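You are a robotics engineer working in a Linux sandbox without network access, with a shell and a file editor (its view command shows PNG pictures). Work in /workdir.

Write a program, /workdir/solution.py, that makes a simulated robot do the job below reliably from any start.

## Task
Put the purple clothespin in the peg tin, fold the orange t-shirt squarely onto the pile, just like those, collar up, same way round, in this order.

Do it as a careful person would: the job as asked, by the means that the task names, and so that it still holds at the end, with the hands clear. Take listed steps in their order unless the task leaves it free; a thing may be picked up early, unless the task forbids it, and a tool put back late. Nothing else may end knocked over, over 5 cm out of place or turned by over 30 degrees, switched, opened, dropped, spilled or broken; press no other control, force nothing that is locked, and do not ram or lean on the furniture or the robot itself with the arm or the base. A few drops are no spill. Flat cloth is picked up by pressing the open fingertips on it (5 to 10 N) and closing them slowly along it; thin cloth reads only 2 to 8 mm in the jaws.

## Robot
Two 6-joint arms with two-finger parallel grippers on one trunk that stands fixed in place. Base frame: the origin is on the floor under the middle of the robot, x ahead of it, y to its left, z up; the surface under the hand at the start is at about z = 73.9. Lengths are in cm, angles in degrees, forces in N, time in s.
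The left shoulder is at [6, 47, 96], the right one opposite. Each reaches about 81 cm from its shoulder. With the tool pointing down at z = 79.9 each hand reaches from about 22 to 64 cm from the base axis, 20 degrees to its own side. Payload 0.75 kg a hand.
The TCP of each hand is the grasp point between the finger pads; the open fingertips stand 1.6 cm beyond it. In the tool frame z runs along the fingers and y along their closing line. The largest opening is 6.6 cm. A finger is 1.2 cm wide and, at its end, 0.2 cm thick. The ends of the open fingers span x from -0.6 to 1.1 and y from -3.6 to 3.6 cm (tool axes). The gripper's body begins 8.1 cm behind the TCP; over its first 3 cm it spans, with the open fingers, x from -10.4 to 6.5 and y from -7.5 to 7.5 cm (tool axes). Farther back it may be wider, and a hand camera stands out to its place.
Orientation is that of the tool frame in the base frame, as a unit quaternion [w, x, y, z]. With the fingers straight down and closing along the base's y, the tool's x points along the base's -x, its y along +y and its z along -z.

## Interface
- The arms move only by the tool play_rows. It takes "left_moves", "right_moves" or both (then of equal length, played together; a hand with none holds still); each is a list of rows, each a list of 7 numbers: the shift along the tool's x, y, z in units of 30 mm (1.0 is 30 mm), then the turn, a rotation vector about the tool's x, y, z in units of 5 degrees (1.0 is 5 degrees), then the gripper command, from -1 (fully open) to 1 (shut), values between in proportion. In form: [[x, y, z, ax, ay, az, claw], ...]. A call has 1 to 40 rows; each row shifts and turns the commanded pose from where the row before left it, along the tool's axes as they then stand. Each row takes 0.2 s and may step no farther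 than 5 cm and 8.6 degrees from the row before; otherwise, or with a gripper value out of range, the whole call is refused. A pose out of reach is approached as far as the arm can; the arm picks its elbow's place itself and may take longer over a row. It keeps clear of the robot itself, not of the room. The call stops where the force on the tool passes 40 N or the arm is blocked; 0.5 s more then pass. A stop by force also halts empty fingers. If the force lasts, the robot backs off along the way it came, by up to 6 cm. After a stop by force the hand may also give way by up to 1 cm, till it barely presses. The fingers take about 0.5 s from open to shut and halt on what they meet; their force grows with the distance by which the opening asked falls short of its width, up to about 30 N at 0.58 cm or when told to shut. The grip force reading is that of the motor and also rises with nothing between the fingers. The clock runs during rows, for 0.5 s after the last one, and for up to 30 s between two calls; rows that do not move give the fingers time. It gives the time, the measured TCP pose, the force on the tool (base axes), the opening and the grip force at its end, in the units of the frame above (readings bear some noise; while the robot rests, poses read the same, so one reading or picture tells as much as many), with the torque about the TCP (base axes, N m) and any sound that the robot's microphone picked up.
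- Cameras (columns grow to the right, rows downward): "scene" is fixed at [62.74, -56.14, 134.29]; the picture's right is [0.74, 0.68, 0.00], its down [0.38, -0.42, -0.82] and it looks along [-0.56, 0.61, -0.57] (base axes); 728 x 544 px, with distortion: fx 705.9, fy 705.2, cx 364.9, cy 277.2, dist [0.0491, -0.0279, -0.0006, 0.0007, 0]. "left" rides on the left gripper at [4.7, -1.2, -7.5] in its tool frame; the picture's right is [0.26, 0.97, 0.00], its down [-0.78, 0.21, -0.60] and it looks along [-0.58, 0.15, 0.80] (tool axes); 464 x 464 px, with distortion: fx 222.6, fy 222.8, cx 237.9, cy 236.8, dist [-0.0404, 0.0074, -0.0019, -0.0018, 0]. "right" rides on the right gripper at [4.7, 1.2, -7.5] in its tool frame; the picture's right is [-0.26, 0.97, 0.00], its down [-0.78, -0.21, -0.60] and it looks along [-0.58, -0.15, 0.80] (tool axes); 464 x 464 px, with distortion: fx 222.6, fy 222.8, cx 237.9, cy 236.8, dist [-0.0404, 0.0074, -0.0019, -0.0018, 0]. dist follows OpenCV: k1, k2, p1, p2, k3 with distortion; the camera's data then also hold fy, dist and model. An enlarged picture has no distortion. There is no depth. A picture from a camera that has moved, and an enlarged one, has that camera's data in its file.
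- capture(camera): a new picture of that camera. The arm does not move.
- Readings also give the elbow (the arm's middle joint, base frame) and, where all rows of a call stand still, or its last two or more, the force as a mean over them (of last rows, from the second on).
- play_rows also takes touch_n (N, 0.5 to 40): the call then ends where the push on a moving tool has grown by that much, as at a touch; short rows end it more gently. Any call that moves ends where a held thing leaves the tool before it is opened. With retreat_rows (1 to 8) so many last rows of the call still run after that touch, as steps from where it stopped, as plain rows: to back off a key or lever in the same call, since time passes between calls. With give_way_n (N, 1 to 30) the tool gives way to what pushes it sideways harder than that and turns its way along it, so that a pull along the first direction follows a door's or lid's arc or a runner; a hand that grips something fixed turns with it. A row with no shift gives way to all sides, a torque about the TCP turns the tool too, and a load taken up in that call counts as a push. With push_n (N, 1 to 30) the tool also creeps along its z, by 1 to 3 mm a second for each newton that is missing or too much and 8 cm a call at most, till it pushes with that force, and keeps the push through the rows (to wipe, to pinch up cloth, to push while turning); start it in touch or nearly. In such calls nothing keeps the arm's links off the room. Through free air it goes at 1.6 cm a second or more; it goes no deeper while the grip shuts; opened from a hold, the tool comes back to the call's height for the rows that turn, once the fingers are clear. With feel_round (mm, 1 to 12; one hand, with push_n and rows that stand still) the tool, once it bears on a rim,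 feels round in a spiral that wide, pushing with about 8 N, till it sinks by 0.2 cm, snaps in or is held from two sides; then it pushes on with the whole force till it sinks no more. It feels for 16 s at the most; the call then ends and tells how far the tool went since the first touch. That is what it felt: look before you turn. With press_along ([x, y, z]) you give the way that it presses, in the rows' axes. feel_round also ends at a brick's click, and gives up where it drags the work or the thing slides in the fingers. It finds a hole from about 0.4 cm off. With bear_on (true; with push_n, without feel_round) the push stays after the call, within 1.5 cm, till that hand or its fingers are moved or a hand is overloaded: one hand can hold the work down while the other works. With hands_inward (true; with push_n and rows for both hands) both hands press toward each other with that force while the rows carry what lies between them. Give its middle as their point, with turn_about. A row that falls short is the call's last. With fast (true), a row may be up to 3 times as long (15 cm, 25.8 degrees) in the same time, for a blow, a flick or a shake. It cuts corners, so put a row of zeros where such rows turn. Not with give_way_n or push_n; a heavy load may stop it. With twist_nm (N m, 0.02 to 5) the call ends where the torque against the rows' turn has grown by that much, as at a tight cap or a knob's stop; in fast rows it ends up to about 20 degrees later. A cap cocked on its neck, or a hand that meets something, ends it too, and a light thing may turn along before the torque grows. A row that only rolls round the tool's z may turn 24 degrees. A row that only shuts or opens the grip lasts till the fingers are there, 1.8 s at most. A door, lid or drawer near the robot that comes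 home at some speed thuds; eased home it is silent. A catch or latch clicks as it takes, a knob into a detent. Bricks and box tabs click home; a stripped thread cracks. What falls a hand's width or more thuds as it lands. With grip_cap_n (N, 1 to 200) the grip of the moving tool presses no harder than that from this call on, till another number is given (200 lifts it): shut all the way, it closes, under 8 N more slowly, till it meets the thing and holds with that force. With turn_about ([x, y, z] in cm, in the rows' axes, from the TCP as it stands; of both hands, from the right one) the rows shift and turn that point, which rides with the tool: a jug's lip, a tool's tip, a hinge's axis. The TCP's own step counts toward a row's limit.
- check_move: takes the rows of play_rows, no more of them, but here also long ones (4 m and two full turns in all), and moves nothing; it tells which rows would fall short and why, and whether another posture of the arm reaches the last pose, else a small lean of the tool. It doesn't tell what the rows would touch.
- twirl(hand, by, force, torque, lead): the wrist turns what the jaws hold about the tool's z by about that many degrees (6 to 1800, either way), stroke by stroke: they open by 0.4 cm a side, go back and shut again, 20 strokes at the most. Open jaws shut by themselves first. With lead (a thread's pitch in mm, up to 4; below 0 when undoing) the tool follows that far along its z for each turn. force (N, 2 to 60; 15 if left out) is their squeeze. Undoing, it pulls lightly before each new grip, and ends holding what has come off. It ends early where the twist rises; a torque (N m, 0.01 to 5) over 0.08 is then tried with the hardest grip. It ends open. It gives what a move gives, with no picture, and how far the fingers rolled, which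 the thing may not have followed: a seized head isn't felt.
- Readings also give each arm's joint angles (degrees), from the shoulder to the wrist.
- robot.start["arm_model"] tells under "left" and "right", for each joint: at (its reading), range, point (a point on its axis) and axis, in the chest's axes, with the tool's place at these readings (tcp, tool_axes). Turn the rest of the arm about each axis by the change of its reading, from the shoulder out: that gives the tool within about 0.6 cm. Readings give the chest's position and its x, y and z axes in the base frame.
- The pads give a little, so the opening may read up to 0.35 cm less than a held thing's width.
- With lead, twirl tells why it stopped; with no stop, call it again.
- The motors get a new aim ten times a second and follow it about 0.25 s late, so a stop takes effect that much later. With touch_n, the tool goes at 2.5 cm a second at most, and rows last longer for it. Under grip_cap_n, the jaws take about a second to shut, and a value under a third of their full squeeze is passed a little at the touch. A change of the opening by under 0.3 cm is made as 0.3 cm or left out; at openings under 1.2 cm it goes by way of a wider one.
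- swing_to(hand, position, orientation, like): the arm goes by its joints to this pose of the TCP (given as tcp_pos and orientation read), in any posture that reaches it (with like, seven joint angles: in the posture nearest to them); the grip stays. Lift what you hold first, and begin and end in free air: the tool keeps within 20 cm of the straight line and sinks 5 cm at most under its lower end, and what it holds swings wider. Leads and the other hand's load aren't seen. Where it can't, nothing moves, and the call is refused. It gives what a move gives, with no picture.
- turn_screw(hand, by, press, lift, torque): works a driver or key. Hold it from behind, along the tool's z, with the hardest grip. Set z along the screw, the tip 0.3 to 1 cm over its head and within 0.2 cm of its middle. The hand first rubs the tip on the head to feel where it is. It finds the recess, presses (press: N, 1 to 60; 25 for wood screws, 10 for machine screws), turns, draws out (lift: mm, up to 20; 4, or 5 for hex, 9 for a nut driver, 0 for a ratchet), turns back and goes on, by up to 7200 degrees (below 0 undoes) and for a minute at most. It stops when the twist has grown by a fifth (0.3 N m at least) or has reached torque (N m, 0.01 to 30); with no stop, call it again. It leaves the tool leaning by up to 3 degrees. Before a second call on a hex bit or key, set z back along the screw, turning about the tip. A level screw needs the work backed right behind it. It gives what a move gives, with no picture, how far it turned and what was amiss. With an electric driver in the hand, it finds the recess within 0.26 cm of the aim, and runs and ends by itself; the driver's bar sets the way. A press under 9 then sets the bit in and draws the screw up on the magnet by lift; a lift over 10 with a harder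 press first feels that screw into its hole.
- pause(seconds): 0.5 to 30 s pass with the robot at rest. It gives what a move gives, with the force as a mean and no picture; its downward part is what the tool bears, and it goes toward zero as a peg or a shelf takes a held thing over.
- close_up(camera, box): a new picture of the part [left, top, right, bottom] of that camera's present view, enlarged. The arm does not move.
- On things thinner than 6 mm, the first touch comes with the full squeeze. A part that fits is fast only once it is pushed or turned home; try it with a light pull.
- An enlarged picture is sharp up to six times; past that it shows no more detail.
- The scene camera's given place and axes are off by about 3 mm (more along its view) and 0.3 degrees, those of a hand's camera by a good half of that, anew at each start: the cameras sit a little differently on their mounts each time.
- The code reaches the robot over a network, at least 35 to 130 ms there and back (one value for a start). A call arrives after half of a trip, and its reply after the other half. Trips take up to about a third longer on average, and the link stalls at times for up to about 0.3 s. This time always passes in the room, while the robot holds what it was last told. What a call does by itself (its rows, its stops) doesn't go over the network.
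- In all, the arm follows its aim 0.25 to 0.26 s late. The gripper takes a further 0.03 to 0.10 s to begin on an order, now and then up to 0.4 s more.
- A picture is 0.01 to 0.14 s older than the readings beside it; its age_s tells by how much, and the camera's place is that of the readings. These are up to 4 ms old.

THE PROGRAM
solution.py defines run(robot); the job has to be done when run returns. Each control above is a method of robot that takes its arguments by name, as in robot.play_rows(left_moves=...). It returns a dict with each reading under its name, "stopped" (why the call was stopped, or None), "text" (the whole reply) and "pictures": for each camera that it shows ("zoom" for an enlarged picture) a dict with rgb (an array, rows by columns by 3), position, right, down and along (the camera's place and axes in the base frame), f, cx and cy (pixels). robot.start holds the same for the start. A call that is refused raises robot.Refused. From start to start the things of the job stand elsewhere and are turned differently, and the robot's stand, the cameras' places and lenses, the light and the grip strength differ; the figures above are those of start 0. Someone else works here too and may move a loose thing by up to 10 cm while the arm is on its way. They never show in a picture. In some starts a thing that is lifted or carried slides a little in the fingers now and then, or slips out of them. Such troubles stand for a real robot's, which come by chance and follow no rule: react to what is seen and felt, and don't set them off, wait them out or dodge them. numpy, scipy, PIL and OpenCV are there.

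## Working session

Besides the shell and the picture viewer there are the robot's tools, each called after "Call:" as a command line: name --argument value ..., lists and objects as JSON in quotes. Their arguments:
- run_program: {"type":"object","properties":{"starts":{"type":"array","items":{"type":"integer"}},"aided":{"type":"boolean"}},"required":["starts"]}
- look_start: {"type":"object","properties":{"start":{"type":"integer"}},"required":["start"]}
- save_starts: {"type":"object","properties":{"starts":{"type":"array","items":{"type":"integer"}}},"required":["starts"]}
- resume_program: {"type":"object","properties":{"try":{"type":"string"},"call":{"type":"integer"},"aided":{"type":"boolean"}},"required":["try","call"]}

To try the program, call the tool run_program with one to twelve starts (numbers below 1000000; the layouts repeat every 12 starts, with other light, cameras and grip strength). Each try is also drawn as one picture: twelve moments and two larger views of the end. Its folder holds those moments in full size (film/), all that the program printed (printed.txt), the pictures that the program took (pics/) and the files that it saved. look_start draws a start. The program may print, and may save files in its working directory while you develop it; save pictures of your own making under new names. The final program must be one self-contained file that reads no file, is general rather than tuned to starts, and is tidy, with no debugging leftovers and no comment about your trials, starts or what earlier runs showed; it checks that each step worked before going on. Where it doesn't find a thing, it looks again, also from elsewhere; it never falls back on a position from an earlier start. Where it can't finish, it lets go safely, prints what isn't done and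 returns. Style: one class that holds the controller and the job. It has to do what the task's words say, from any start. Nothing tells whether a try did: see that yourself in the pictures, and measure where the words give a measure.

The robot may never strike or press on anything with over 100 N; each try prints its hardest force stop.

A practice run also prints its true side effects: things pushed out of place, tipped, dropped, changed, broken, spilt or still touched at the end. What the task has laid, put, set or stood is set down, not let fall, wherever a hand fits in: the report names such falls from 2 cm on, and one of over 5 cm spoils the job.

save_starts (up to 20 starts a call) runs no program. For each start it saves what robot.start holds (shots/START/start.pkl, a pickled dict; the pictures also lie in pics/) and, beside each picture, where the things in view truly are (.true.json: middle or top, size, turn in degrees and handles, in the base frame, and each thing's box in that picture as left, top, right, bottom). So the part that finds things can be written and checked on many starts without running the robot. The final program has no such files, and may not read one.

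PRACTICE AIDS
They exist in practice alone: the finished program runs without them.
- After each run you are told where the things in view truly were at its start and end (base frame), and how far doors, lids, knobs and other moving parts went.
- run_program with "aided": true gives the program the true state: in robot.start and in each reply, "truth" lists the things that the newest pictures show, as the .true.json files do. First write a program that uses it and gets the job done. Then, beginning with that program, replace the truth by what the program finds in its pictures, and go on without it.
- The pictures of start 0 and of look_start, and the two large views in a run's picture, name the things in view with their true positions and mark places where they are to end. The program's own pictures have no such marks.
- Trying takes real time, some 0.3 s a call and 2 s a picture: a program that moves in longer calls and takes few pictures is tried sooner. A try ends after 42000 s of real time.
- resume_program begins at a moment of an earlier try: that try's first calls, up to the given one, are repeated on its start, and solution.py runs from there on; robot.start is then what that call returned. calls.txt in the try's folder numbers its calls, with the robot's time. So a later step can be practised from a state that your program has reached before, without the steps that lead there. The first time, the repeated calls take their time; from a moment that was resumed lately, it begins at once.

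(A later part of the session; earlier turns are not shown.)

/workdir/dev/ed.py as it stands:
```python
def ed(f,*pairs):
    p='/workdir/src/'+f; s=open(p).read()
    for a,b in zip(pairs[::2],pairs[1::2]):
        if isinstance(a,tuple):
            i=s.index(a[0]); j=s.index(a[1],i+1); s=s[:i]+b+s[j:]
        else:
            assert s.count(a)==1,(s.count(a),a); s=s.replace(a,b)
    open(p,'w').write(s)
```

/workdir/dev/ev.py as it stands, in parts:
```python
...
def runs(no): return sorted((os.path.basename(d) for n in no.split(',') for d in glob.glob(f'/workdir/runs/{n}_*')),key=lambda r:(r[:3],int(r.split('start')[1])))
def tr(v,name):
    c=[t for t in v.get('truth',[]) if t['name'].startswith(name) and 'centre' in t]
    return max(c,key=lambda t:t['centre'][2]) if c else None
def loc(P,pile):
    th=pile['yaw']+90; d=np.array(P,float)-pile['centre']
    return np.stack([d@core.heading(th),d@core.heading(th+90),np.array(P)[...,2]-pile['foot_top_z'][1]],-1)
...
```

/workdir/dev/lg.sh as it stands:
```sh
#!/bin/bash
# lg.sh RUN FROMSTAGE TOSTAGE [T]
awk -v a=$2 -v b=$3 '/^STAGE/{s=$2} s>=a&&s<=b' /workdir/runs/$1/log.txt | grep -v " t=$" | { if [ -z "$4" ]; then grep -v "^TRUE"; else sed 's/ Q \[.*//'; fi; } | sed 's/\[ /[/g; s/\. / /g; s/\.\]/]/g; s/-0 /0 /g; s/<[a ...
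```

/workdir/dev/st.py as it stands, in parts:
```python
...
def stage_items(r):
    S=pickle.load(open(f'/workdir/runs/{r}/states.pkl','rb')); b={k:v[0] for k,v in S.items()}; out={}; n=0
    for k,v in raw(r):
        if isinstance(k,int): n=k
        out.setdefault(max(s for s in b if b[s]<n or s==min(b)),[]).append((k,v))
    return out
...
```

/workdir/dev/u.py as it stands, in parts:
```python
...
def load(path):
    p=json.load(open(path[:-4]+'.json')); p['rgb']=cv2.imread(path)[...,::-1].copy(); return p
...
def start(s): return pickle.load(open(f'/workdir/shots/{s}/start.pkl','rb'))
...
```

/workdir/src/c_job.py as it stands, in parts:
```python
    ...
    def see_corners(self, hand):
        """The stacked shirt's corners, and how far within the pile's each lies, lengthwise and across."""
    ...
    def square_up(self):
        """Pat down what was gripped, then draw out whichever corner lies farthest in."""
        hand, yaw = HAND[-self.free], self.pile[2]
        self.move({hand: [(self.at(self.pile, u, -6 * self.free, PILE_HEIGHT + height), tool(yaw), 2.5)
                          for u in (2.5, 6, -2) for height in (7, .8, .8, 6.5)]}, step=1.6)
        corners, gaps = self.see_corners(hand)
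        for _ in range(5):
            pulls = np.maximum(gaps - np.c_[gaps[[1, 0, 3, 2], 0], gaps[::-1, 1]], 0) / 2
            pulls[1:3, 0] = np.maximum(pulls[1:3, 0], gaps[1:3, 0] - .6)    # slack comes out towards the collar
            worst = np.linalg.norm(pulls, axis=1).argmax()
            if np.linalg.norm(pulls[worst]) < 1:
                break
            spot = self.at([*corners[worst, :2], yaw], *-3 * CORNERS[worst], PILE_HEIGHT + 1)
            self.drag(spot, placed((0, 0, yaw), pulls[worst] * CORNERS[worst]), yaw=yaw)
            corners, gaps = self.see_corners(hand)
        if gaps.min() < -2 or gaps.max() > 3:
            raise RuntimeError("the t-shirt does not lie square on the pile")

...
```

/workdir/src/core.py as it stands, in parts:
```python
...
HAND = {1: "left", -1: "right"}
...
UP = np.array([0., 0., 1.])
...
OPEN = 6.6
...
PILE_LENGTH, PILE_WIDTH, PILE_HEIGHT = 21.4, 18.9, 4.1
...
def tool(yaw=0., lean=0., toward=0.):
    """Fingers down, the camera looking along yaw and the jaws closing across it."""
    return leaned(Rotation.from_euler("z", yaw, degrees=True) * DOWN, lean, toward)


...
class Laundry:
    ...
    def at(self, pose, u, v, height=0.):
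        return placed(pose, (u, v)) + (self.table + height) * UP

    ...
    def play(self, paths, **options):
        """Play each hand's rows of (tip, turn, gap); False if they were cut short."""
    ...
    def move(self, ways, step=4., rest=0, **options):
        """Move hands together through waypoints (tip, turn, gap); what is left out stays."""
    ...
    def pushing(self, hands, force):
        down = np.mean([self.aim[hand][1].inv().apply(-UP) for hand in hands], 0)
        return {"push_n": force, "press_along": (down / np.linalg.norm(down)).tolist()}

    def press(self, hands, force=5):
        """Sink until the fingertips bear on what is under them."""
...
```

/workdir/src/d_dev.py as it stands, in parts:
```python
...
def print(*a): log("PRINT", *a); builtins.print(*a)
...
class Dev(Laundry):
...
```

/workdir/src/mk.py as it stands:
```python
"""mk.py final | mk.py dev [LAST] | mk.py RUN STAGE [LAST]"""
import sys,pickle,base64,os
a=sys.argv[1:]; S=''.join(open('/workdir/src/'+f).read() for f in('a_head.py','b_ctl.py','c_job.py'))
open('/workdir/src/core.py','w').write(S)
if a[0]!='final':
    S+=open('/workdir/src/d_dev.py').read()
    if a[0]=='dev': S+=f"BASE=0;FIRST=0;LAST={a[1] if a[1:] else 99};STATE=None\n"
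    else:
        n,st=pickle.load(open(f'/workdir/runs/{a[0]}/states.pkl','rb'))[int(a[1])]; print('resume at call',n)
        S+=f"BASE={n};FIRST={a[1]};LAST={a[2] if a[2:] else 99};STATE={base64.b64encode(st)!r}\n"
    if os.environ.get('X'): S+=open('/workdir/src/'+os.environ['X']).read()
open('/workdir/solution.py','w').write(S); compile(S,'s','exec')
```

```bash
cd /workdir; python3 -c "
import pickle,glob,re
s=pickle.load(open(glob.glob('shots/*/start.pkl')[0],'rb'))
print(s['arm_model']['right']['range'], s['arm_model']['right']['at'])
"
cat > src/x_t.py <<'E'
def square_up(s):
    hand, yaw = HAND[-s.free], s.pile[2]
    s.see_corners(hand)
    for v in (7.3, 7.3):
        spot = s.at(s.pile, 2., -v * s.free, PILE_HEIGHT + 1)
        turn = tool(yaw - 90 * s.free)
        s.move({hand: [(spot + 8 * UP, turn, 3.), (spot + 3 * UP,)]})
        s.press([hand], 3)
        s.play({hand: [(*s.aim[hand], gap) for gap in np.linspace(3, OPEN, 8)]}, **s.pushing([hand], 3))
        s.see_corners(hand)
Dev.square_up = square_up
E
X=x_t.py python3 src/mk.py 047_start270009 6
```

```text
[[-175.0, 175.0], [-104.0, 70.0], [0.0, 0.0], [2.0, 178.0], [-175.0, 175.0], [-105.0, 126.0], [-175.0, 175.0]] [62.17, 28.94, 0.0, 45.26, 0.07, 107.14, 61.68]
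resume at call 202
```

Call:
resume_program --try "047_start270009" --call 202 --aided true

```text
start 270009: the program ran to its end; ended at 296 s after 33 calls; force stops 0; side effects: none; picture: runs/050_start270009/film.png
truly, at the start (base frame, cm): purple clothespin middle [38.7, 24.7, 74.7], turned -160.0 degrees; peg tin top [31.1, -35.0, 74.7], turned -177.0 degrees; orange t-shirt middle [43.0, -3.7, 74.5], its own corners (two of the hem, then the upper outer ends) [[21.6, -22.5, 74.4], [18.4, 10.6, 74.4], [52.0, 22.5, 74.5], [56.9, -27.7, 74.5]], the middle of its top edge [63.2, -1.7, 74.4], 100% lying open; peg tin middle [31.1, -35.0, 76.2], turned -87.0 degrees; folded child t-shirt middle [54.0, -44.1, 77.3], turned -100.0 degrees; clothespin jaw middle [38.3, 25.4, 74.7], turned to -0.0 degrees (shut 0.0, open 14.0); folded child t-shirt middle [53.8, -43.8, 75.2], turned -103.0 degrees
truly, at the end (base frame, cm): purple clothespin middle [31.1, -34.9, 75.1], turned 176.0 degrees; peg tin top [31.1, -35.0, 74.7], turned -177.0 degrees; orange t-shirt middle [50.4, -44.6, 79.9], its own corners (two of the hem, then the upper outer ends) [[57.9, -42.3, 79.3], [55.7, -48.5, 79.3], [54.7, -42.1, 79.4], [54.5, -50.1, 80.5]], the middle of its top edge [60.2, -47.7, 78.6], 26% lying open; folded child t-shirt middle [54.0, -44.1, 77.3], turned -100.0 degrees; peg tin middle [31.1, -35.0, 76.2], turned -87.0 degrees; clothespin jaw middle [31.1, -34.1, 75.1], turned to -0.0 degrees (shut 0.0, open 14.0); mending carton middle [55.5, 57.1, 80.2], turned -89.0 degrees; rag carton middle [69.4, -70.1, 80.2], turned -79.0 degrees
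truly, parts that move: clothespin jaw turns from 0 (shut) to 14 (open) degrees: -0 at the start, -0 to -0 on the way, -0 at the end
```

```bash
cd /workdir/dev; python3 sq.py 050; ./lg.sh 050_start270009 6 6 | grep -v look_down
```

```text
 270009 fit -13.4,7.7 7.3,8.9 6.6,-10.4 -7.4,-10.3 | neck [ 8.9 -0.5] top 6.8 Q -13.3,7.0 7.4,9.1 7.5,-10.3 -7.7,-9.9
 270009 fit -13.4,8.0 7.2,8.7 6.6,-9.9 -7.9,-10.5 | neck [ 8.6 -0.8] top 5.3 Q -13.7,6.9 7.5,8.8 7.4,-10.7 -7.8,-10.4
 270009 fit -13.3,8.3 7.6,8.0 3.1,-11.3 -8.9,-10.7 | neck [ 6.7 -2.5] top 5.8 Q -13.8,7.1 7.9,7.3 3.9,-11.6 -9.2,-10.0
STAGE 6 square_up call 202 table 74.45 squint [1.1 -2 1.6] [0 2.4 -3.2] w=0
203 rise t=251.9 | r [53.2 -50.9 88 ] d=[-0.6 0.7 -0.5] l=4 F=[-1 0 -1] g=5.0/0
FIT shirt [41.7 -33.9 62.3 -36.1 58.5 -55 44.7 -52.6] cov 0.90 out 0.00 guess [44.4 -33 64.2]
208 square_up t=258.4 | r [54.4 -50.7 83.7] d=[0 0.5 1.2] l=0 F=[-1 0 0] g=3.0/0
209 press t=260.0 | r [54.3 -50.7 82.6] d=[-0.1 0.5 -0.9] l=0 F=[-1 1 0] g=3.0/0
210 press t=261.1 | r [54.4 -50.7 82.1] d=[0 0.5 -0.2] l=0 F=[0 1 1] g=3.0/0
211 press t=262.3 | r [54.4 -50.7 81.5] d=[0 0.5 -0.3] l=0 F=[1 0 1] g=3.0/0
212 press t=263.4 | r [54.4 -50.7 80.9] d=[0 0.5 -0.3] l=0 F=[0 -1 1] g=3.0/0
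213 press t=264.6 | r [54.4 -50.7 80.3] d=[0 0.5 -0.3] l=0 F=[0 0 2] g=3.0/0
214 press t=265.7 | r [54.4 -50.7 80 ] d=[0 0.5 -0.1] l=0 F=[0 0 2] g=3.0/0
215 press t=266.9 | r [54.5 -50.8 79.8] d=[0 0.4 0.2] l=1 F=[1 0 3] g=3.0/0
216 square_up t=269.2 | r [54.5 -50.9 79.5] d=[0.1 0.3 -0.1] l=1 F=[1 0 4] g=6.57/0
217 rise t=270.4 | r [53.7 -50.8 87 ] d=[-0.8 0.4 -1.5] l=2 F=[-1 0 -2] g=6.59/0
FIT shirt [41.8 -33.5 62.2 -36.3 58.5 -54.5 44.1 -52.7] cov 0.90 out 0.00 guess [44.4 -33 64.2]
222 square_up t=278.9 | r [54.2 -50.7 83.5] d=[-0.2 0.5 0.9] l=0 F=[1 0 1] g=3.0/0
223 press t=280.4 | r [54.2 -50.7 82.3] d=[-0.2 0.4 -0.9] l=0 F=[1 0 1] g=3.0/0
224 press t=281.6 | r [54.2 -50.7 81.8] d=[-0.2 0.4 -0.2] l=0 F=[0 -1 1] g=3.0/0
225 press t=282.7 | r [54.2 -50.8 81.2] d=[-0.2 0.4 -0.3] l=0 F=[2 0 0] g=3.0/0
226 press t=283.9 | r [54.2 -50.8 80.6] d=[-0.2 0.4 -0.3] l=1 F=[1 0 1] g=3.0/0
227 press t=285.0 | r [54.3 -50.7 80.1] d=[-0.2 0.4 -0.3] l=1 F=[1 0 0] g=3.0/0
228 press t=286.2 | r [54.3 -50.8 79.6] d=[-0.1 0.4 -0.2] l=1 F=[1 0 2] g=3.0/0
229 press t=287.3 | r [54.3 -50.8 79.5] d=[-0.1 0.4 0.1] l=1 F=[0 0 4] g=3.0/0
230 square_up t=289.7 | r [54.2 -50.8 79.1] d=[-0.2 0.4 0 ] l=0 F=[-1 0 3] g=6.52/0
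231 rise t=290.8 | r [53.7 -50.8 86.7] d=[-0.7 0.4 -1.7] l=2 F=[0 0 -2] g=6.57/0
FIT shirt [41.9 -33.3 62.4 -37 54.8 -55.4 43.1 -52.7] cov 0.92 out 0.00 guess [44.4 -33 64.2]
```

View /workdir/pics/a.png

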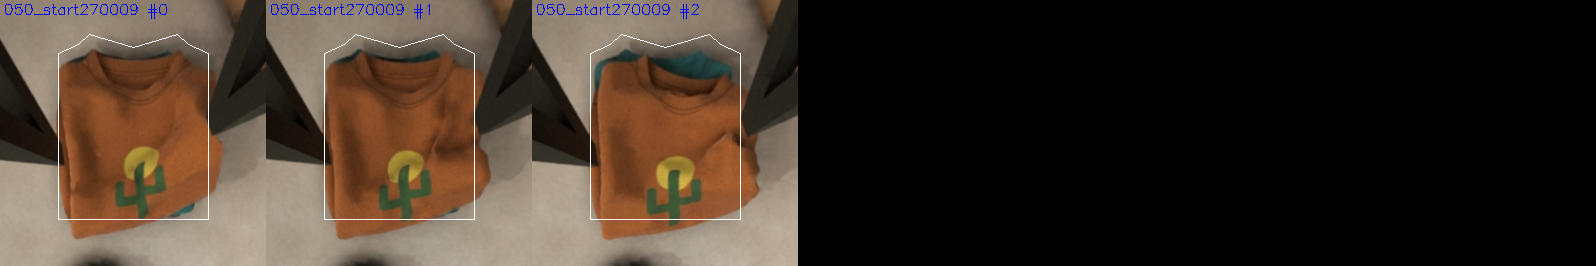

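```bash
cd /workdir/dev; cat > x30.py <<'E'
from st import *
for r in runs(sys.argv[1]):
    try: I=stage_items(r)
    except Exception as e: continue
    if 6 not in I or 5 not in I: continue
    S=pickle.load(open(f'/workdir/runs/{r}/states.pkl','rb')); g=pickle.loads(S[6][1]); 
    F=[v for k,v in I[5] if k=='fit']; pk=F[-1]['res'][0]
    t=p=None
    for k,v in I[6]:
        if isinstance(k,int): t=tr(v,'orange') or t; p=max([x for x in (tr(v,'folded'),p) if x],key=lambda x:x['centre'][2],default=None)
        if k=='fit': break
    if not t: continue
    Q=loc(t['corners'],p); Q=Q[np.argsort(-np.arctan2(Q[:,1],Q[:,0]))]
    gap=[v['right_finger_gap'] for k,v in I[5] if isinstance(k,int) and 'right_finger_gap' in v and v['right_finger_gap']<2]
    print(r[:3],r[9:],'pk',pk[:3],'pile',g['pile'][:3],f"L {Q[1,0]-Q[0,0]:.1f} R {Q[2,0]-Q[3,0]:.1f} top {t['top_z']-p['foot_top_z'][1]:.1f} g{gap[0]} Q "+' '.join(f'{a:.1f},{b:.1f}' for a,b,_ in Q))
E
python3 x30.py 043,047
```

```text
043 1200 pk [35.8  7.6 10.9] pile [ 47.9 -40.2  18.7] L 20.3 R 19.6 top 3.7 g0.91 Q -8.3,10.7 12.0,7.0 9.0,-10.8 -10.6,-5.4
043 1201 pk [43.9 10.3 13.4] pile [ 50.2 -45.9 -19.9] L 20.2 R 20.3 top 3.3 g0.78 Q -10.1,9.0 10.1,10.3 10.0,-10.2 -10.3,-7.9
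043 1202 pk [43.3  8.4 16.3] pile [ 55.3 -51.1 -31.3] L 20.7 R 17.5 top 3.8 g0.85 Q -9.8,10.2 11.0,8.5 7.8,-8.6 -9.6,-6.3
043 1203 pk [40.7 11.3 13.9] pile [ 55.8 -36.6  17.2] L 20.7 R 19.8 top 3.5 g0.92 Q -9.2,8.3 11.5,9.0 10.6,-7.7 -9.2,-8.1
043 1204 pk [36.8  5.8 10.5] pile [ 48.5 -44.5  17.4] L 19.6 R 19.6 top 3.5 g0.76 Q -6.2,12.6 13.4,7.7 10.3,-9.6 -9.3,-5.1
043 1205 pk [42.8  8.5  9.4] pile [ 56.  -28.5   7.7] L 20.8 R 20.9 top 4.0 g1.01 Q -10.1,9.1 10.7,7.4 9.0,-9.9 -11.9,-6.7
043 1206 pk [35.5  8.5  9.3] pile [ 52.2 -40.2  25.5] L 21.9 R 19.7 top 3.7 g0.76 Q -8.5,11.8 13.5,7.4 9.4,-9.8 -10.3,-5.4
043 1207 pk [41.5  8.6 10.5] pile [ 48.2 -42.4  -1.7] L 21.3 R 20.6 top 3.2 g0.81 Q -10.0,10.0 11.3,8.5 10.4,-8.7 -10.2,-7.1
043 1208 pk [43.5 11.4 15.4] pile [ 54.5 -36.6  -5.3] L 21.5 R 19.8 top 3.8 g0.92 Q -11.6,7.4 9.9,10.2 9.9,-6.5 -9.9,-8.9
043 1209 pk [44.3 13.6  6.2] pile [ 53.8 -43.7  -9.9] L 20.0 R 19.5 top 4.0 g0.9 Q -10.7,10.6 9.3,9.4 8.6,-11.0 -10.8,-8.3
043 1210 pk [43.7 10.  10. ] pile [ 57.3 -43.4  11.3] L 21.3 R 21.2 top 3.9 g0.86 Q -11.0,6.7 10.3,8.5 11.0,-9.1 -10.2,-9.4
043 1211 pk [43.3  6.3 11.3] pile [ 53.8 -55.2   4.1] L 21.5 R 18.5 top 4.4 g0.84 Q -10.0,10.0 11.5,8.1 7.9,-9.2 -10.6,-7.0
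047 15608 pk [43.4 13.4 16.6] pile [ 54.6 -36.6  -7.3] L 19.8 R 20.2 top 3.3 g0.9 Q -12.0,7.7 7.8,11.8 10.9,-6.5 -9.3,-9.8
047 48002 pk [42.2  9.  20.4] pile [ 55.5 -50.8 -31.6] L 20.2 R 18.5 top 3.6 g0.94 Q -10.7,7.3 9.5,10.1 9.3,-6.7 -9.2,-8.9
047 61204 pk [36.8  3.8  8.2] pile [ 48.6 -44.5  17.1] L 20.2 R 19.3 top 3.6 g0.9 Q -8.4,11.7 11.7,5.8 9.2,-10.0 -10.1,-6.6
047 83406 pk [36.2  7.1 10.8] pile [ 52.3 -40.8  25. ] L 21.0 R 19.4 top 3.6 g0.74 Q -10.3,9.3 10.7,10.3 9.8,-9.9 -9.6,-8.4
047 270009 pk [43.7 16.7 11.1] pile [ 53.7 -43.7  -9.5] L 21.0 R 16.2 top 4.6 g0.95 Q -13.6,6.7 7.4,9.1 8.1,-10.2 -8.1,-10.1
047 360000 pk [35.4  5.7 10.8] pile [ 47.4 -40.3  19.9] L 20.2 R 19.0 top 3.4 g0.99 Q -8.2,10.4 12.0,5.9 8.4,-11.4 -10.6,-6.5
047 410003 pk [41.8  9.9 11.3] pile [ 53.4 -55.3   4.1] L 21.5 R 19.1 top 4.0 g0.84 Q -10.9,7.9 10.6,9.7 9.8,-8.3 -9.3,-9.5
047 593007 pk [40.7  9.3  6.6] pile [ 56.  -36.6  19.5] L 21.3 R 18.1 top 3.7 g0.96 Q -8.7,9.5 12.5,6.7 10.0,-10.4 -8.0,-7.0
047 725009 pk [41.9 12.4 17.5] pile [ 56.  -28.4   9. ] L 20.9 R 18.2 top 3.7 g0.8 Q -11.3,8.7 9.6,10.1 9.9,-5.8 -8.2,-7.3
047 940015 pk [41.8  8.1 11.5] pile [ 48.5 -42.4  -1.6] L 19.7 R 21.2 top 3.8 g0.99 Q -9.5,7.8 10.2,8.6 10.9,-9.1 -10.3,-8.3
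```

```bash
cd /workdir/dev; python3 - <<'E'
from ed import ed
ed('c_job.py',
"""            pulls[1:3, 0] = np.maximum(pulls[1:3, 0], gaps[1:3, 0] - .6)    # slack comes out towards the collar
""",
"""            pulls[:, 0] = np.maximum(pulls[:, 0], gaps[:, 0] - [1.5, .6, .6, 1.5])    # slack goes to the collar
""")
E
cd ..; python3 src/mk.py dev
```

```text
(no output)
```

Call:
run_program --starts '[360000,371005,48002,593007,61204,2405,1206,940015,15608,270009,39610,2411]' --aided true

```text
start 360000: the program ran to its end; ended at 111 s after 111 calls; force stops 0; side effects: none; picture: runs/051_start360000/film.png
truly, at the start (base frame, cm): purple clothespin middle [25.2, 35.2, 74.8], turned -132.0 degrees; peg tin top [24.5, -24.8, 74.8], turned -178.0 degrees; orange t-shirt middle [44.4, 4.2, 74.6], its own corners (two of the hem, then the upper outer ends) [[22.8, -14.5, 74.5], [19.8, 18.6, 74.6], [53.5, 30.3, 74.6], [58.1, -19.9, 74.7]], the middle of its top edge [64.6, 6.0, 74.5], 100% lying open; peg tin middle [24.5, -24.8, 76.4], turned -88.0 degrees; clothespin jaw middle [24.6, 35.6, 74.8], turned to -0.0 degrees (shut 0.0, open 14.0); folded child t-shirt middle [48.1, -40.1, 77.5], turned -72.0 degrees; folded child t-shirt middle [47.9, -39.2, 75.4], turned -75.0 degrees
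truly, at the end (base frame, cm): purple clothespin middle [24.4, -25.0, 75.2], turned 174.0 degrees; peg tin top [24.5, -24.8, 74.8], turned -178.0 degrees; orange t-shirt middle [47.2, 13.0, 74.7], its own corners (two of the hem, then the upper outer ends) [[27.0, -5.2, 74.6], [24.0, 27.8, 74.5], [58.8, 38.3, 74.5], [56.5, -11.9, 74.6]], the middle of its top edge [66.7, 12.8, 74.5], 99% lying open; peg tin middle [24.5, -24.8, 76.4], turned -88.0 degrees; clothespin jaw middle [24.4, -24.1, 75.2], turned to -0.0 degrees (shut 0.0, open 14.0); folded child t-shirt middle [48.1, -40.1, 77.5], turned -72.0 degrees; folded child t-shirt middle [47.9, -39.2, 75.4], turned -75.0 degrees
truly, parts that move: clothespin jaw turns from 0 (shut) to 14 (open) degrees: -0 at the start, -0 to -0 on the way, -0 at the end
Stopped because a side of the t-shirt does not lie folded in. Not done: folding in the t-shirt's first side; folding in its second side; folding it in half; turning it the pile's way round; laying it on the pile; making it smooth and square there

start 371005: the program ran to its end; ended at 277 s after 210 calls; force stops 0; side effects: none; picture: runs/051_start371005/film.png
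truly, at the start (base frame, cm): purple clothespin middle [29.1, 24.8, 73.7], turned 60.0 degrees; peg tin top [26.7, -49.7, 73.6], turned -179.0 degrees; orange t-shirt middle [46.8, -11.0, 73.4], its own corners (two of the hem, then the upper outer ends) [[22.4, -25.9, 73.4], [24.9, 7.3, 73.4], [60.1, 13.3, 73.5], [56.4, -37.1, 73.5]], the middle of its top edge [67.0, -12.5, 73.3], 100% lying open; peg tin middle [26.7, -49.7, 75.2], turned -89.0 degrees; folded child t-shirt middle [50.0, -51.2, 76.3], turned -111.0 degrees; folded child t-shirt middle [49.9, -50.8, 74.2], turned -113.0 degrees; clothespin jaw middle [29.9, 24.5, 73.7], turned to -0.0 degrees (shut 0.0, open 14.0)
truly, at the end (base frame, cm): purple clothespin middle [27.0, -49.4, 74.1], turned -179.0 degrees; peg tin top [26.7, -49.7, 73.6], turned -179.0 degrees; orange t-shirt middle [48.9, -51.2, 78.7], its own corners (two of the hem, then the upper outer ends) [[56.4, -51.0, 78.2], [53.5, -56.9, 78.6], [52.8, -48.6, 78.2], [53.3, -56.9, 79.2]], the middle of its top edge [59.2, -56.3, 77.5], 28% lying open; folded child t-shirt middle [50.0, -51.2, 76.3], turned -111.0 degrees; folded child t-shirt middle [49.9, -50.8, 74.2], turned -113.0 degrees; peg tin middle [26.7, -49.7, 75.2], turned -89.0 degrees; clothespin jaw middle [26.9, -48.6, 74.1], turned to -0.0 degrees (shut 0.0, open 14.0); mending carton middle [69.3, 44.4, 79.2], turned -99.0 degrees; rag carton middle [59.8, -83.2, 79.2], turned -89.0 degrees
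truly, parts that move: clothespin jaw turns from 0 (shut) to 14 (open) degrees: -0 at the start, -0 to -0 on the way, -0 at the end

start 48002: the program ran to its end; ended at 280 s after 202 calls; force stops 0; side effects: none; picture: runs/051_start48002/film.png
truly, at the start (base frame, cm): purple clothespin middle [38.0, 25.7, 75.2], turned -161.0 degrees; peg tin top [33.8, -42.2, 75.2], turned 170.0 degrees; orange t-shirt middle [47.2, -10.3, 75.0], its own corners (two of the hem, then the upper outer ends) [[22.8, -25.1, 74.9], [25.5, 8.1, 75.0], [60.6, 13.9, 75.1], [56.6, -36.4, 75.0]], the middle of its top edge [67.4, -12.0, 74.9], 100% lying open; peg tin middle [33.8, -42.2, 76.8], turned -100.0 degrees; clothespin jaw middle [37.7, 26.4, 75.2], turned to -0.0 degrees (shut 0.0, open 14.0); folded child t-shirt middle [55.9, -51.4, 77.9], turned -122.0 degrees
truly, at the end (base frame, cm): purple clothespin middle [33.6, -42.1, 75.6], turned -179.0 degrees; peg tin top [33.8, -42.2, 75.2], turned 170.0 degrees; orange t-shirt middle [55.5, -50.8, 80.3], its own corners (two of the hem, then the upper outer ends) [[61.0, -52.8, 80.3], [60.5, -54.8, 80.6], [63.0, -48.8, 79.9], [58.8, -58.3, 81.3]], the middle of its top edge [64.0, -56.8, 79.2], 26% lying open; folded child t-shirt middle [55.9, -51.4, 77.9], turned -122.0 degrees; folded child t-shirt middle [55.8, -50.5, 75.7], turned -125.0 degrees; peg tin middle [33.8, -42.2, 76.8], turned -100.0 degrees; clothespin jaw middle [33.5, -41.3, 75.6], turned to -0.0 degrees (shut 0.0, open 14.0); rag carton middle [60.1, -81.5, 80.7], turned -90.0 degrees; mending carton middle [71.9, 45.9, 80.7], turned -100.0 degrees
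truly, parts that move: clothespin jaw turns from 0 (shut) to 14 (open) degrees: -0 at the start, -0 to -0 on the way, -0 at the end

start 593007: the program ran to its end; ended at 274 s after 220 calls; force stops 0; side effects: none; picture: runs/051_start593007/film.png
truly, at the start (base frame, cm): purple clothespin middle [31.1, 38.0, 74.6], turned 16.0 degrees; peg tin top [30.7, -22.7, 74.5], turned 176.0 degrees; orange t-shirt middle [48.1, 8.2, 74.3], its own corners (two of the hem, then the upper outer ends) [[25.9, -9.7, 74.3], [24.0, 23.5, 74.3], [58.1, 34.1, 74.4], [61.0, -16.3, 74.4]], the middle of its top edge [68.3, 9.4, 74.3], 100% lying open; peg tin middle [30.7, -22.7, 76.1], turned -94.0 degrees; clothespin jaw middle [31.4, 37.2, 74.6], turned to -0.0 degrees (shut 0.0, open 14.0); folded child t-shirt middle [56.1, -36.2, 77.2], turned -74.0 degrees; folded child t-shirt middle [56.0, -35.3, 75.1], turned -76.0 degrees
truly, at the end (base frame, cm): purple clothespin middle [30.6, -22.5, 75.0], turned 0.0 degrees; peg tin top [30.7, -22.7, 74.5], turned 176.0 degrees; orange t-shirt middle [55.1, -35.7, 79.4], its own corners (two of the hem, then the upper outer ends) [[60.2, -32.9, 79.0], [61.8, -36.2, 79.1], [58.2, -30.6, 79.1], [63.1, -37.9, 80.0]], the middle of its top edge [66.7, -33.1, 78.5], 29% lying open; folded child t-shirt middle [56.1, -36.2, 77.2], turned -74.0 degrees; folded child t-shirt middle [56.0, -35.3, 75.1], turned -76.0 degrees; rag carton middle [70.5, -61.6, 80.1], turned -82.0 degrees; peg tin middle [30.7, -22.7, 76.1], turned -94.0 degrees; clothespin jaw middle [30.6, -23.3, 75.0], turned to -0.0 degrees (shut 0.0, open 14.0)
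truly, parts that move: clothespin jaw turns from 0 (shut) to 14 (open) degrees: -0 at the start, -0 to -0 on the way, -0 at the end

start 61204: the program ran to its end; ended at 316 s after 239 calls; force stops 0; side effects: none; picture: runs/051_start61204/film.png
truly, at the start (base frame, cm): purple clothespin middle [37.2, 35.0, 75.3], turned -107.0 degrees; peg tin top [27.3, -31.2, 75.3], turned -174.0 degrees; orange t-shirt middle [44.5, -4.2, 75.1], its own corners (two of the hem, then the upper outer ends) [[21.8, -21.6, 75.0], [20.8, 11.7, 75.1], [55.1, 21.4, 75.1], [56.7, -29.0, 75.1]], the middle of its top edge [64.7, -3.5, 75.0], 100% lying open; clothespin jaw middle [36.4, 35.2, 75.3], turned to -0.0 degrees (shut 0.0, open 14.0); peg tin middle [27.3, -31.2, 76.8], turned -84.0 degrees
truly, at the end (base frame, cm): purple clothespin middle [26.9, -31.0, 75.7], turned -4.0 degrees; peg tin top [27.3, -31.2, 75.3], turned -174.0 degrees; orange t-shirt middle [47.9, -44.2, 80.2], its own corners (two of the hem, then the upper outer ends) [[53.7, -41.1, 79.9], [55.2, -43.9, 79.7], [49.6, -41.8, 79.9], [54.7, -46.8, 80.9]], the middle of its top edge [59.2, -41.1, 79.2], 29% lying open; folded child t-shirt middle [49.1, -44.4, 78.0], turned -74.0 degrees; folded child t-shirt middle [48.9, -43.5, 75.8], turned -77.0 degrees; peg tin middle [27.3, -31.2, 76.8], turned -84.0 degrees; clothespin jaw middle [27.0, -31.9, 75.7], turned to -0.0 degrees (shut 0.0, open 14.0); mending carton middle [62.5, 55.8, 80.8], turned -93.0 degrees; rag carton middle [66.6, -72.2, 80.8], turned -83.0 degrees
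truly, parts that move: clothespin jaw turns from 0 (shut) to 14 (open) degrees: -0 at the start, -0 to -0 on the way, -0 at the end

start 2405: the program ran to its end; ended at 280 s after 212 calls; force stops 0; side effects: none; picture: runs/051_start2405/film.png
truly, at the start (base frame, cm): purple clothespin middle [26.3, 36.7, 74.0], turned -52.0 degrees; peg tin top [33.4, -22.3, 74.0], turned -174.0 degrees; orange t-shirt middle [49.7, 8.4, 73.8], its own corners (two of the hem, then the upper outer ends) [[28.3, -10.5, 73.7], [25.0, 22.7, 73.8], [58.6, 34.6, 73.8], [63.6, -15.6, 73.8]], the middle of its top edge [69.8, 10.4, 73.7], 100% lying open; clothespin jaw middle [25.8, 36.1, 74.0], turned to -0.0 degrees (shut 0.0, open 14.0); peg tin middle [33.4, -22.3, 75.6], turned -84.0 degrees; mending carton middle [63.7, 68.8, 79.6], turned -90.0 degrees
truly, at the end (base frame, cm): purple clothespin middle [33.0, -22.3, 74.4], turned 0.0 degrees; peg tin top [33.4, -22.3, 74.0], turned -174.0 degrees; orange t-shirt middle [55.0, -29.2, 79.0], its own corners (two of the hem, then the upper outer ends) [[61.0, -26.3, 79.3], [61.7, -31.3, 78.6], [56.5, -26.1, 78.6], [62.2, -32.6, 79.5]], the middle of its top edge [66.6, -27.4, 77.9], 28% lying open; folded child t-shirt middle [56.4, -29.0, 76.7], turned -84.0 degrees; folded child t-shirt middle [56.2, -28.5, 74.6], turned -87.0 degrees; peg tin middle [33.4, -22.3, 75.6], turned -84.0 degrees; clothespin jaw middle [33.1, -23.1, 74.4], turned to -0.0 degrees (shut 0.0, open 14.0); rag carton middle [76.1, -58.6, 79.6], turned -79.0 degrees
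truly, parts that move: clothespin jaw turns from 0 (shut) to 14 (open) degrees: -0 at the start, -0 to 2.5 on the way, -0 at the end

start 1206: the program ran to its end; ended at 263 s after 195 calls; force stops 0; side effects: none; picture: runs/051_start1206/film.png
truly, at the start (base frame, cm): purple clothespin middle [44.2, 34.0, 75.1], turned -143.0 degrees; peg tin top [24.6, -33.2, 75.1], turned 168.0 degrees; orange t-shirt middle [45.9, 3.0, 74.9], its own corners (two of the hem, then the upper outer ends) [[23.6, -14.9, 74.8], [21.8, 18.4, 74.9], [56.0, 28.8, 74.9], [58.7, -21.6, 74.9]], the middle of its top edge [66.1, 4.1, 74.8], 100% lying open; peg tin middle [24.6, -33.2, 76.6], turned -102.0 degrees; clothespin jaw middle [43.6, 34.6, 75.1], turned to -0.0 degrees (shut 0.0, open 14.0)
truly, at the end (base frame, cm): purple clothespin middle [24.2, -32.9, 75.5], turned -178.0 degrees; peg tin top [24.6, -33.2, 75.1], turned 168.0 degrees; orange t-shirt middle [52.5, -40.2, 80.1], its own corners (two of the hem, then the upper outer ends) [[56.8, -33.9, 80.2], [58.3, -39.0, 79.7], [54.8, -35.9, 80.6], [60.2, -42.3, 81.3]], the middle of its top edge [62.6, -35.6, 79.0], 27% lying open; folded child t-shirt middle [53.0, -40.2, 77.8], turned -66.0 degrees; folded child t-shirt middle [52.7, -40.0, 75.6], turned -68.0 degrees; rag carton middle [62.4, -66.3, 80.6], turned -84.0 degrees; peg tin middle [24.6, -33.2, 76.6], turned -102.0 degrees; clothespin jaw middle [24.1, -32.1, 75.5], turned to -0.0 degrees (shut 0.0, open 14.0); mending carton middle [61.0, 61.7, 80.6], turned -94.0 degrees
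truly, parts that move: clothespin jaw turns from 0 (shut) to 14 (open) degrees: -0 at the start, -0 to -0 on the way, -0 at the end

start 940015: the program ran to its end; ended at 187 s after 164 calls; force stops 1, the hardest at 43 N; side effects: none; picture: runs/051_start940015/film.png
truly, at the start (base frame, cm): purple clothespin middle [34.4, 32.3, 74.7], turned 114.0 degrees; peg tin top [26.0, -37.4, 74.7], turned 167.0 degrees; orange t-shirt middle [43.0, 0.4, 74.5], its own corners (two of the hem, then the upper outer ends) [[19.7, -16.0, 74.4], [20.1, 17.3, 74.5], [54.8, 25.5, 74.5], [54.2, -25.0, 74.5]], the middle of its top edge [63.3, 0.2, 74.4], 100% lying open; clothespin jaw middle [35.1, 32.8, 74.7], turned to -0.0 degrees (shut 0.0, open 14.0); peg tin middle [26.0, -37.4, 76.3], turned -103.0 degrees; folded child t-shirt middle [48.7, -42.5, 77.4], turned -93.0 degrees; folded child t-shirt middle [48.5, -42.4, 75.2], turned -95.0 degrees
truly, at the end (base frame, cm): purple clothespin middle [25.8, -37.0, 75.1], turned -177.0 degrees; peg tin top [26.0, -37.4, 74.7], turned 167.0 degrees; orange t-shirt middle [39.0, -2.4, 75.4], its own corners (two of the hem, then the upper outer ends) [[33.3, -5.1, 75.8], [31.5, 8.7, 76.7], [40.1, -0.1, 74.8], [33.2, -2.4, 74.8]], the middle of its top edge [26.6, -4.0, 74.4], 35% lying open; clothespin jaw middle [25.7, -36.2, 75.1], turned to -0.0 degrees (shut 0.0, open 14.0); peg tin middle [26.0, -37.4, 76.3], turned -103.0 degrees; folded child t-shirt middle [48.7, -42.5, 77.4], turned -93.0 degrees; folded child t-shirt middle [48.5, -42.4, 75.2], turned -95.0 degrees
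truly, parts that move: clothespin jaw turns from 0 (shut) to 14 (open) degrees: -0 at the start, -0 to -0 on the way, -0 at the end
Stopped because the t-shirt does not lie folded in half. Not done: folding it in half; turning it the pile's way round; laying it on the pile; making it smooth and square there

start 15608: the program ran to its end; ended at 278 s after 228 calls; force stops 0; side effects: none; picture: runs/051_start15608/film.png
truly, at the start (base frame, cm): purple clothespin middle [28.4, 46.8, 75.1], turned -62.0 degrees; peg tin top [30.3, -25.0, 75.0], turned 168.0 degrees; orange t-shirt middle [50.4, 11.2, 74.8], its own corners (two of the hem, then the upper outer ends) [[29.0, -7.8, 74.8], [25.6, 25.3, 74.8], [59.2, 37.4, 74.9], [64.3, -12.8, 74.9]], the middle of its top edge [70.5, 13.2, 74.8], 100% lying open; clothespin jaw middle [27.7, 46.4, 75.1], turned to -0.0 degrees (shut 0.0, open 14.0); peg tin middle [30.3, -25.0, 76.6], turned -102.0 degrees
truly, at the end (base frame, cm): purple clothespin middle [29.7, -24.4, 75.5], turned 2.0 degrees; peg tin top [30.3, -25.0, 75.0], turned 168.0 degrees; orange t-shirt middle [53.8, -35.8, 80.0], its own corners (two of the hem, then the upper outer ends) [[60.8, -34.5, 79.5], [60.5, -37.7, 79.6], [58.8, -30.2, 79.6], [57.6, -42.2, 80.2]], the middle of its top edge [65.6, -37.8, 79.7], 26% lying open; folded child t-shirt middle [55.0, -36.7, 77.7], turned -98.0 degrees; folded child t-shirt middle [54.9, -36.9, 75.6], turned -100.0 degrees; peg tin middle [30.3, -25.0, 76.6], turned -102.0 degrees; clothespin jaw middle [29.8, -25.2, 75.5], turned to -0.0 degrees (shut 0.0, open 14.0); rag carton middle [66.6, -62.3, 80.6], turned -84.0 degrees
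truly, parts that move: clothespin jaw turns from 0 (shut) to 14 (open) degrees: -0 at the start, -0 to -0 on the way, -0 at the end

start 270009: the program ran to its end; ended at 268 s after 213 calls; force stops 0; side effects: none; picture: runs/051_start270009/film.png
truly, at the start (base frame, cm): purple clothespin middle [38.7, 24.7, 74.7], turned -160.0 degrees; peg tin top [31.1, -35.0, 74.7], turned -177.0 degrees; orange t-shirt middle [43.0, -3.7, 74.5], its own corners (two of the hem, then the upper outer ends) [[21.6, -22.5, 74.4], [18.4, 10.6, 74.4], [52.0, 22.5, 74.5], [56.9, -27.7, 74.5]], the middle of its top edge [63.2, -1.7, 74.4], 100% lying open; peg tin middle [31.1, -35.0, 76.2], turned -87.0 degrees; folded child t-shirt middle [54.0, -44.1, 77.3], turned -100.0 degrees; clothespin jaw middle [38.3, 25.4, 74.7], turned to -0.0 degrees (shut 0.0, open 14.0); folded child t-shirt middle [53.8, -43.8, 75.2], turned -103.0 degrees
truly, at the end (base frame, cm): purple clothespin middle [31.4, -35.1, 75.1], turned 176.0 degrees; peg tin top [31.1, -35.0, 74.7], turned -177.0 degrees; orange t-shirt middle [52.8, -43.6, 79.6], its own corners (two of the hem, then the upper outer ends) [[60.3, -41.8, 79.1], [57.8, -48.7, 79.3], [55.7, -43.3, 78.9], [57.1, -48.2, 79.9]], the middle of its top edge [65.2, -45.3, 78.6], 31% lying open; folded child t-shirt middle [54.0, -44.1, 77.3], turned -100.0 degrees; folded child t-shirt middle [53.8, -43.8, 75.2], turned -103.0 degrees; peg tin middle [31.1, -35.0, 76.2], turned -87.0 degrees; clothespin jaw middle [31.4, -34.3, 75.1], turned to -0.0 degrees (shut 0.0, open 14.0); mending carton middle [55.5, 57.1, 80.2], turned -89.0 degrees; rag carton middle [69.4, -70.1, 80.2], turned -79.0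 degrees
truly, parts that move: clothespin jaw turns from 0 (shut) to 14 (open) degrees: -0 at the start, -0 to -0 on the way, -0 at the end

start 39610: the program ran to its end; ended at 244 s after 200 calls; force stops 0; side effects: none; picture: runs/051_start39610/film.png
truly, at the start (base frame, cm): purple clothespin middle [29.4, 30.2, 75.5], turned 17.0 degrees; peg tin top [32.8, -28.8, 75.4], turned -163.0 degrees; orange t-shirt middle [49.9, 10.9, 75.2], its own corners (two of the hem, then the upper outer ends) [[26.8, -5.9, 75.2], [26.6, 27.4, 75.2], [61.1, 36.2, 75.3], [61.5, -14.3, 75.3]], the middle of its top edge [70.1, 11.0, 75.2], 100% lying open; peg tin middle [32.8, -28.8, 77.0], turned -73.0 degrees; clothespin jaw middle [29.7, 29.5, 75.5], turned to -0.0 degrees (shut 0.0, open 14.0); folded child t-shirt middle [57.8, -32.6, 78.1], turned -80.0 degrees; folded child t-shirt middle [57.7, -31.7, 76.0], turned -83.0 degrees
truly, at the end (base frame, cm): purple clothespin middle [32.6, -27.6, 75.9], turned 9.0 degrees; peg tin top [32.8, -28.8, 75.4], turned -163.0 degrees; orange t-shirt middle [57.3, -33.3, 80.4], its own corners (two of the hem, then the upper outer ends) [[63.0, -29.4, 80.2], [64.3, -36.9, 80.2], [60.8, -27.7, 80.3], [64.7, -37.9, 81.4]], the middle of its top edge [68.3, -31.6, 79.5], 28% lying open; folded child t-shirt middle [57.7, -32.6, 78.1], turned -80.0 degrees; folded child t-shirt middle [57.7, -31.7, 76.0], turned -83.0 degrees; peg tin middle [32.8, -28.8, 77.0], turned -73.0 degrees; clothespin jaw middle [32.9, -28.3, 75.9], turned to -0.0 degrees (shut 0.0, open 14.0); rag carton middle [68.8, -60.0, 81.0], turned -84.0 degrees
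truly, parts that move: clothespin jaw turns from 0 (shut) to 14 (open) degrees: -0 at the start, -0 to 2.2 on the way, -0 at the end

start 2411: the program ran to its end; ended at 306 s after 246 calls; force stops 0; side effects: none; picture: runs/051_start2411/film.png
truly, at the start (base frame, cm): purple clothespin middle [52.8, 24.0, 73.8], turned 88.0 degrees; peg tin top [33.3, -41.8, 73.7], turned 179.0 degrees; orange t-shirt middle [50.6, -12.0, 73.5], its own corners (two of the hem, then the upper outer ends) [[26.6, -27.5, 73.5], [28.3, 5.8, 73.5], [63.4, 12.6, 73.6], [60.7, -37.8, 73.6]], the middle of its top edge [70.8, -13.1, 73.5], 100% lying open; clothespin jaw middle [53.6, 24.1, 73.8], turned to -0.0 degrees (shut 0.0, open 14.0); peg tin middle [33.3, -41.8, 75.3], turned -91.0 degrees
truly, at the end (base frame, cm): purple clothespin middle [32.9, -42.0, 74.2], turned -178.0 degrees; peg tin top [33.3, -41.8, 73.7], turned 179.0 degrees; orange t-shirt middle [53.7, -54.1, 78.6], its own corners (two of the hem, then the upper outer ends) [[60.2, -51.0, 78.3], [60.1, -56.0, 78.3], [58.4, -49.0, 78.4], [59.2, -60.7, 79.0]], the middle of its top edge [65.1, -53.1, 77.6], 27% lying open; folded child t-shirt middle [54.3, -55.1, 76.4], turned -87.0 degrees; folded child t-shirt middle [54.3, -54.3, 74.3], turned -90.0 degrees; peg tin middle [33.3, -41.8, 75.3], turned -91.0 degrees; clothespin jaw middle [32.8, -41.2, 74.2], turned to -0.0 degrees (shut 0.0, open 14.0); rag carton middle [64.2, -83.2, 79.3], turned -90.0 degrees; mending carton middle [74.6, 44.4, 79.3], turned -100.0 degrees
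truly, parts that move: clothespin jaw turns from 0 (shut) to 14 (open) degrees: -0 at the start, -0 to -0 on the way, -0 at the end
```

```bash
cd /workdir/dev; ./lg.sh 051_start360000 1 1 | grep -v -E "look_down|press" | cut -c1-200
```

```text
STAGE 1 fold_first_side call 63 table 74.27 squint w=340
67 survey t=70.8 | l [37 19.4 99.7] d=[0 0.4 0.4] l=0 F=[-2 2 0] g=6.6/0 | r [36.3 -19.2 99.4] d=[-0.7 -0.2 0.1] l=0 F=[-3 -1 -1] g=6.58/0
FIT shirt [20.7 1.6 6.9] cov 0.88 out 0.00 guess [19.1 6.8 0 ]
FIT pile [48.3 -42.1 28.2 21 18.4] cov 0.94 out 0.00 guess [50.2 -42 28.1]
75 survey t=77.8 | l [37 19.4 99.7] d=[0 0.4 0.4] l=0 F=[-2 2 -2] g=6.6/0 | r [36.8 -19.4 98.7] d=[-0.2 -0.4 -0.6] l=1 F=[-2 -1 -2] g=6.58/0
FIT shirt [20.6 1.6 7 ] cov 0.82 out 0.00 guess [19.9 5 0 ]
79 drag t=80.9 | l [48.8 16.1 76.6] d=[0.2 -0.3 0.5] l=1 F=[0 0 2] g=1.3/0
82 drag t=86.1 | l [52.8 24.8 74.6] d=[0 -1.3 0.5] l=1 F=[2 -4 6] g=1.29/0
83 rise t=87.3 | l [52.4 25.9 82 ] d=[-0.5 -0.2 -1.2] l=2 F=[0 -1 -1] g=1.3/0
84 survey t=89.5 | l [37.2 19.2 99.2] d=[0.2 0.2 -0.1] l=1 F=[1 0 -2] g=6.6/0 | r [36.8 -19.4 98.7] d=[-0.2 -0.4 -0.5] l=1 F=[-2 -1 -1] g=6.58/0
FIT shirt [24.9 10.6 5.4] cov 0.94 out 0.05 guess [24 10 7]
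88 pinch t=92.8 | l [28.5 -4.8 78.7] d=[0.4 0.1 1.2] l=7 F=[-1 0 1] g=6.01/0 | r [60.4 -10.5 77.6] d=[-0.6 0 0 ] l=20 F=[-4 -4 1] g=5.98/0
LM [-3.5 -2.1] NOMATCH
LM [0.6 0.9]
91 rise t=94.0 | l [28.3 -4.3 81.4] d=[0.2 0.6 -1.9] l=9 F=[0 -1 -1] g=6.01/0 | r [60.2 -10.6 81.3] d=[-0.8 -0.1 -2 ] l=19 F=[-1 0 -2] g=5.98/0
92 survey t=96.3 | l [37.1 19 99.9] d=[0.1 0 0.7] l=0 F=[2 -3 1] g=6.6/0 | r [37 -19.3 100.5] d=[0 -0.3 1.2] l=0 F=[3 2 2] g=6.58/0
FIT shirt [20 9.1 -14.9 -1 12 9.5] cov 0.53 out 0.07 guess [25 -9 0]
FIT shirt [25.1 10.6 5.2] cov 0.96 out 0.05 guess [24.9 10.6 5.4]
96 pinch t=100.1 | l [28.7 -4.8 78.2] d=[0.3 0.1 0.7] l=7 F=[-2 4 0] g=6.01/0 | r [60.9 -10.5 77.5] d=[-0.3 0.1 0 ] l=20 F=[-4 -2 -1] g=5.98/0
LM [-3.5 -2.1] NOMATCH
LM [0.5 0.9]
99 rise t=101.3 | l [28.5 -4.5 81.6] d=[0.2 0.4 -1.6] l=9 F=[-1 -1 -1] g=6.01/0 | r [60.5 -10.7 81.4] d=[-0.7 -0.2 -1.9] l=19 F=[0 0 -2] g=5.98/0
100 survey t=103.7 | l [37.3 19 99.9] d=[0.3 0 0.7] l=1 F=[2 -2 0] g=6.6/0 | r [37.3 -19.3 100.5] d=[0.3 -0.3 1.3] l=0 F=[3 1 1] g=6.58/0
FIT shirt [20.3 7.7 -12.6 -1 11.4 9.4] cov 0.46 out 0.04 guess [25 -9 0]
FIT shirt [25.2 10.5 5.2] cov 0.96 out 0.04 guess [25.1 10.6 5.2]
104 pinch t=107.2 | l [28.7 -4.6 78.1] d=[0.3 0.4 0.7] l=7 F=[-1 4 1] g=6.01/0 | r [60.6 -10.3 78.1] d=[-0.6 0.3 0.6] l=20 F=[-4 -3 1] g=5.98/0
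LM [-3.5 -1.8] NOMATCH
LM [0.4 1 ]
107 rise t=108.3 | l [28.7 -4.4 81.8] d=[0.3 0.6 -1.5] l=9 F=[0 -1 -1] g=6.01/0 | r [60.3 -10.7 81.5] d=[-0.9 0 -1.8] l=19 F=[0 0 0] g=5.98/0
108 survey t=110.7 | l [37.3 18.9 100.1] d=[0.3 -0.1 0.8] l=0 F=[3 -2 1] g=6.6/0 | r [37 -19.2 100.2] d=[0 -0.2 1 ] l=0 F=[2 1 0] g=6.58/0
FIT shirt [21.9 4.3 -6.3 -1 9.7 9.5] cov 0.40 out 0.05 guess [25 -9 0]
FIT shirt [25.1 10.5 5.3] cov 0.96 out 0.05 guess [25.2 10.5 5.2]
PRINT Stopped because a side of the t-shirt does not lie folded in Not done: folding in the t-shirt's first side; folding in its second side; folding it in half; turning it the pile's way round; layin
```

```bash
cd /workdir/dev; ./lg.sh 051_start940015 2 2 | grep FIT;  ./lg.sh 051_start940015 3 3 | grep -v -E "look_down|press"
```

```text
FIT shirt [20.7 -5.8 8.5 -1 7.4 10.1 1 10.7 10.5] cov 1.00 out 0.00 guess [20.5 1.5 0 ]
STAGE 3 fold_in_half call 141 table 74.64 squint [1.3 0 4.8] [-4.1 -1.2 1.9] w=1272
142 pinch t=162.4 | l [60.5 9.2 79 ] d=[0.4 -0.1 1.1] l=33 F=[-2 2 1] g=5.98/0 | r [62.4 -8.5 78.4] d=[-0.4 -0.2 0.5] l=43 F=[-3 -3 2] g=6.0/0
LM [1.2 -0.2]
LM [1.9 -0.5]
145 pinch t=163.3 | l [61.2 8.6 76.3] d=[-0.1 -0.5 -0.1] l=33 F=[-3 1 1] g=3.98/0 | r [64 -8.6 76.5] d=[-0.8 0.3 0 ] l=46 F=[-4 -2 1] g=4.0/0
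146 settle t=164.1 | l [61.5 8.9 76.3] d=[0.2 -0.6 -0.1] l=33 F=[2 -1 1] g=3.98/0 | r [64.9 -8.6 76.9] d=[-0.5 0.5 0.5] l=49 F=[0 0 1] g=4.0/0
LM [0.4 0.1]
LM [0.3 0.1]
151 pinch t=169.6 | l [61.9 9 74.8] d=[0.9 -0.5 0.3] l=35 F=[0 0 6] g=0.18/33 | r [65.3 -8 75.5] d=[-0.1 0.8 0.7] l=50 F=[-4 -2 7] g=0.32/33
152 pinch t=170.9 | l [61.8 9 75.8] d=[0 0 -1.4] l=33 F=[-4 1 0] g=0.18/33 | r [64.8 -8.1 75.7] d=[-0.5 -0.1 -2.2] l=49 F=[5 2 -2] g=0.3/33
153 lay_collar_over t=173.1 | l [66.6 9.4 86.7] d=[-0.1 -0.4 -0.3] l=34 F=[-5 3 -1] g=0.16/33 | r [68.7 -6.9 87.4] d=[-0.6 0.4 -0.1] l=49 F=[0 0 0] g=0.3/33
154 carry t=177.1 | l [36.8 5.1 83 ] d=[0.3 -0.2 -1.2] l=33 F=[2 -3 -1] g=0.14/32 | r [39 -11.8 85 ] d=[-0.1 0 0.4] l=34 F=[2 3 -1] g=0.3/33
LM [2.2 0.7]
LM [2.2 -0.6]
157 carry t=179.4 | l [28.6 4.2 77.6] d=[0.7 -0.7 0.7] l=37 F=[0 0 1] g=0.14/33 | r [30.8 -12.3 78.9] d=[0.4 0 1.5] l=37 F=[1 0 1] g=0.3/33
158 settle t=180.2 | l [28 4.9 76.9] d=[0.8 -0.6 0.1] l=37 F=[1 -2 0] g=0.14/33 | r [30.4 -12 77.5] d=[0.3 0.2 0.2] l=37 F=[0 1 1] g=0.3/33
159 let_go t=182.6 | l [25.3 6.2 79.9] d=[0.6 -0.3 -0.9] l=36 F=[2 -2 -2] g=1.63/0 | r [28 -13.9 80.8] d=[0.1 -0.1 -0.6] l=37 F=[2 2 -2] g=1.61/0
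160 rise t=183.3 | l [24.9 6.4 82.8] d=[0.3 0 -0.9] l=35 F=[1 -1 -2] g=1.63/0 | r [27.8 -14.2 82.8] d=[-0.1 -0.3 -0.8] l=37 F=[1 0 0] g=1.61/0
161 survey t=186.7 | l [36.5 18.7 98.9] d=[-0.5 -0.3 -0.7] l=1 F=[-1 0 -2] g=6.6/0 | r [36.7 -19.5 98.6] d=[-0.3 -0.5 -1.1] l=1 F=[0 0 -1] g=6.6/0
FIT shirt [38.3 -1.4 186.2 21.8 22.2] cov 0.97 out 0.00 guess [38.1 -2.3 188.5]
FIT shirt [27.1 -3.5 7.4 -1 10 10.3 1 12.4 11.7] cov 0.49 out 0.00 guess [30.9 -4.3 8.5]
PRINT Stopped because the t-shirt does not lie folded in half Not done: folding it in half; turning it the pile's way round; laying it on the pile; making it smooth and square there
```

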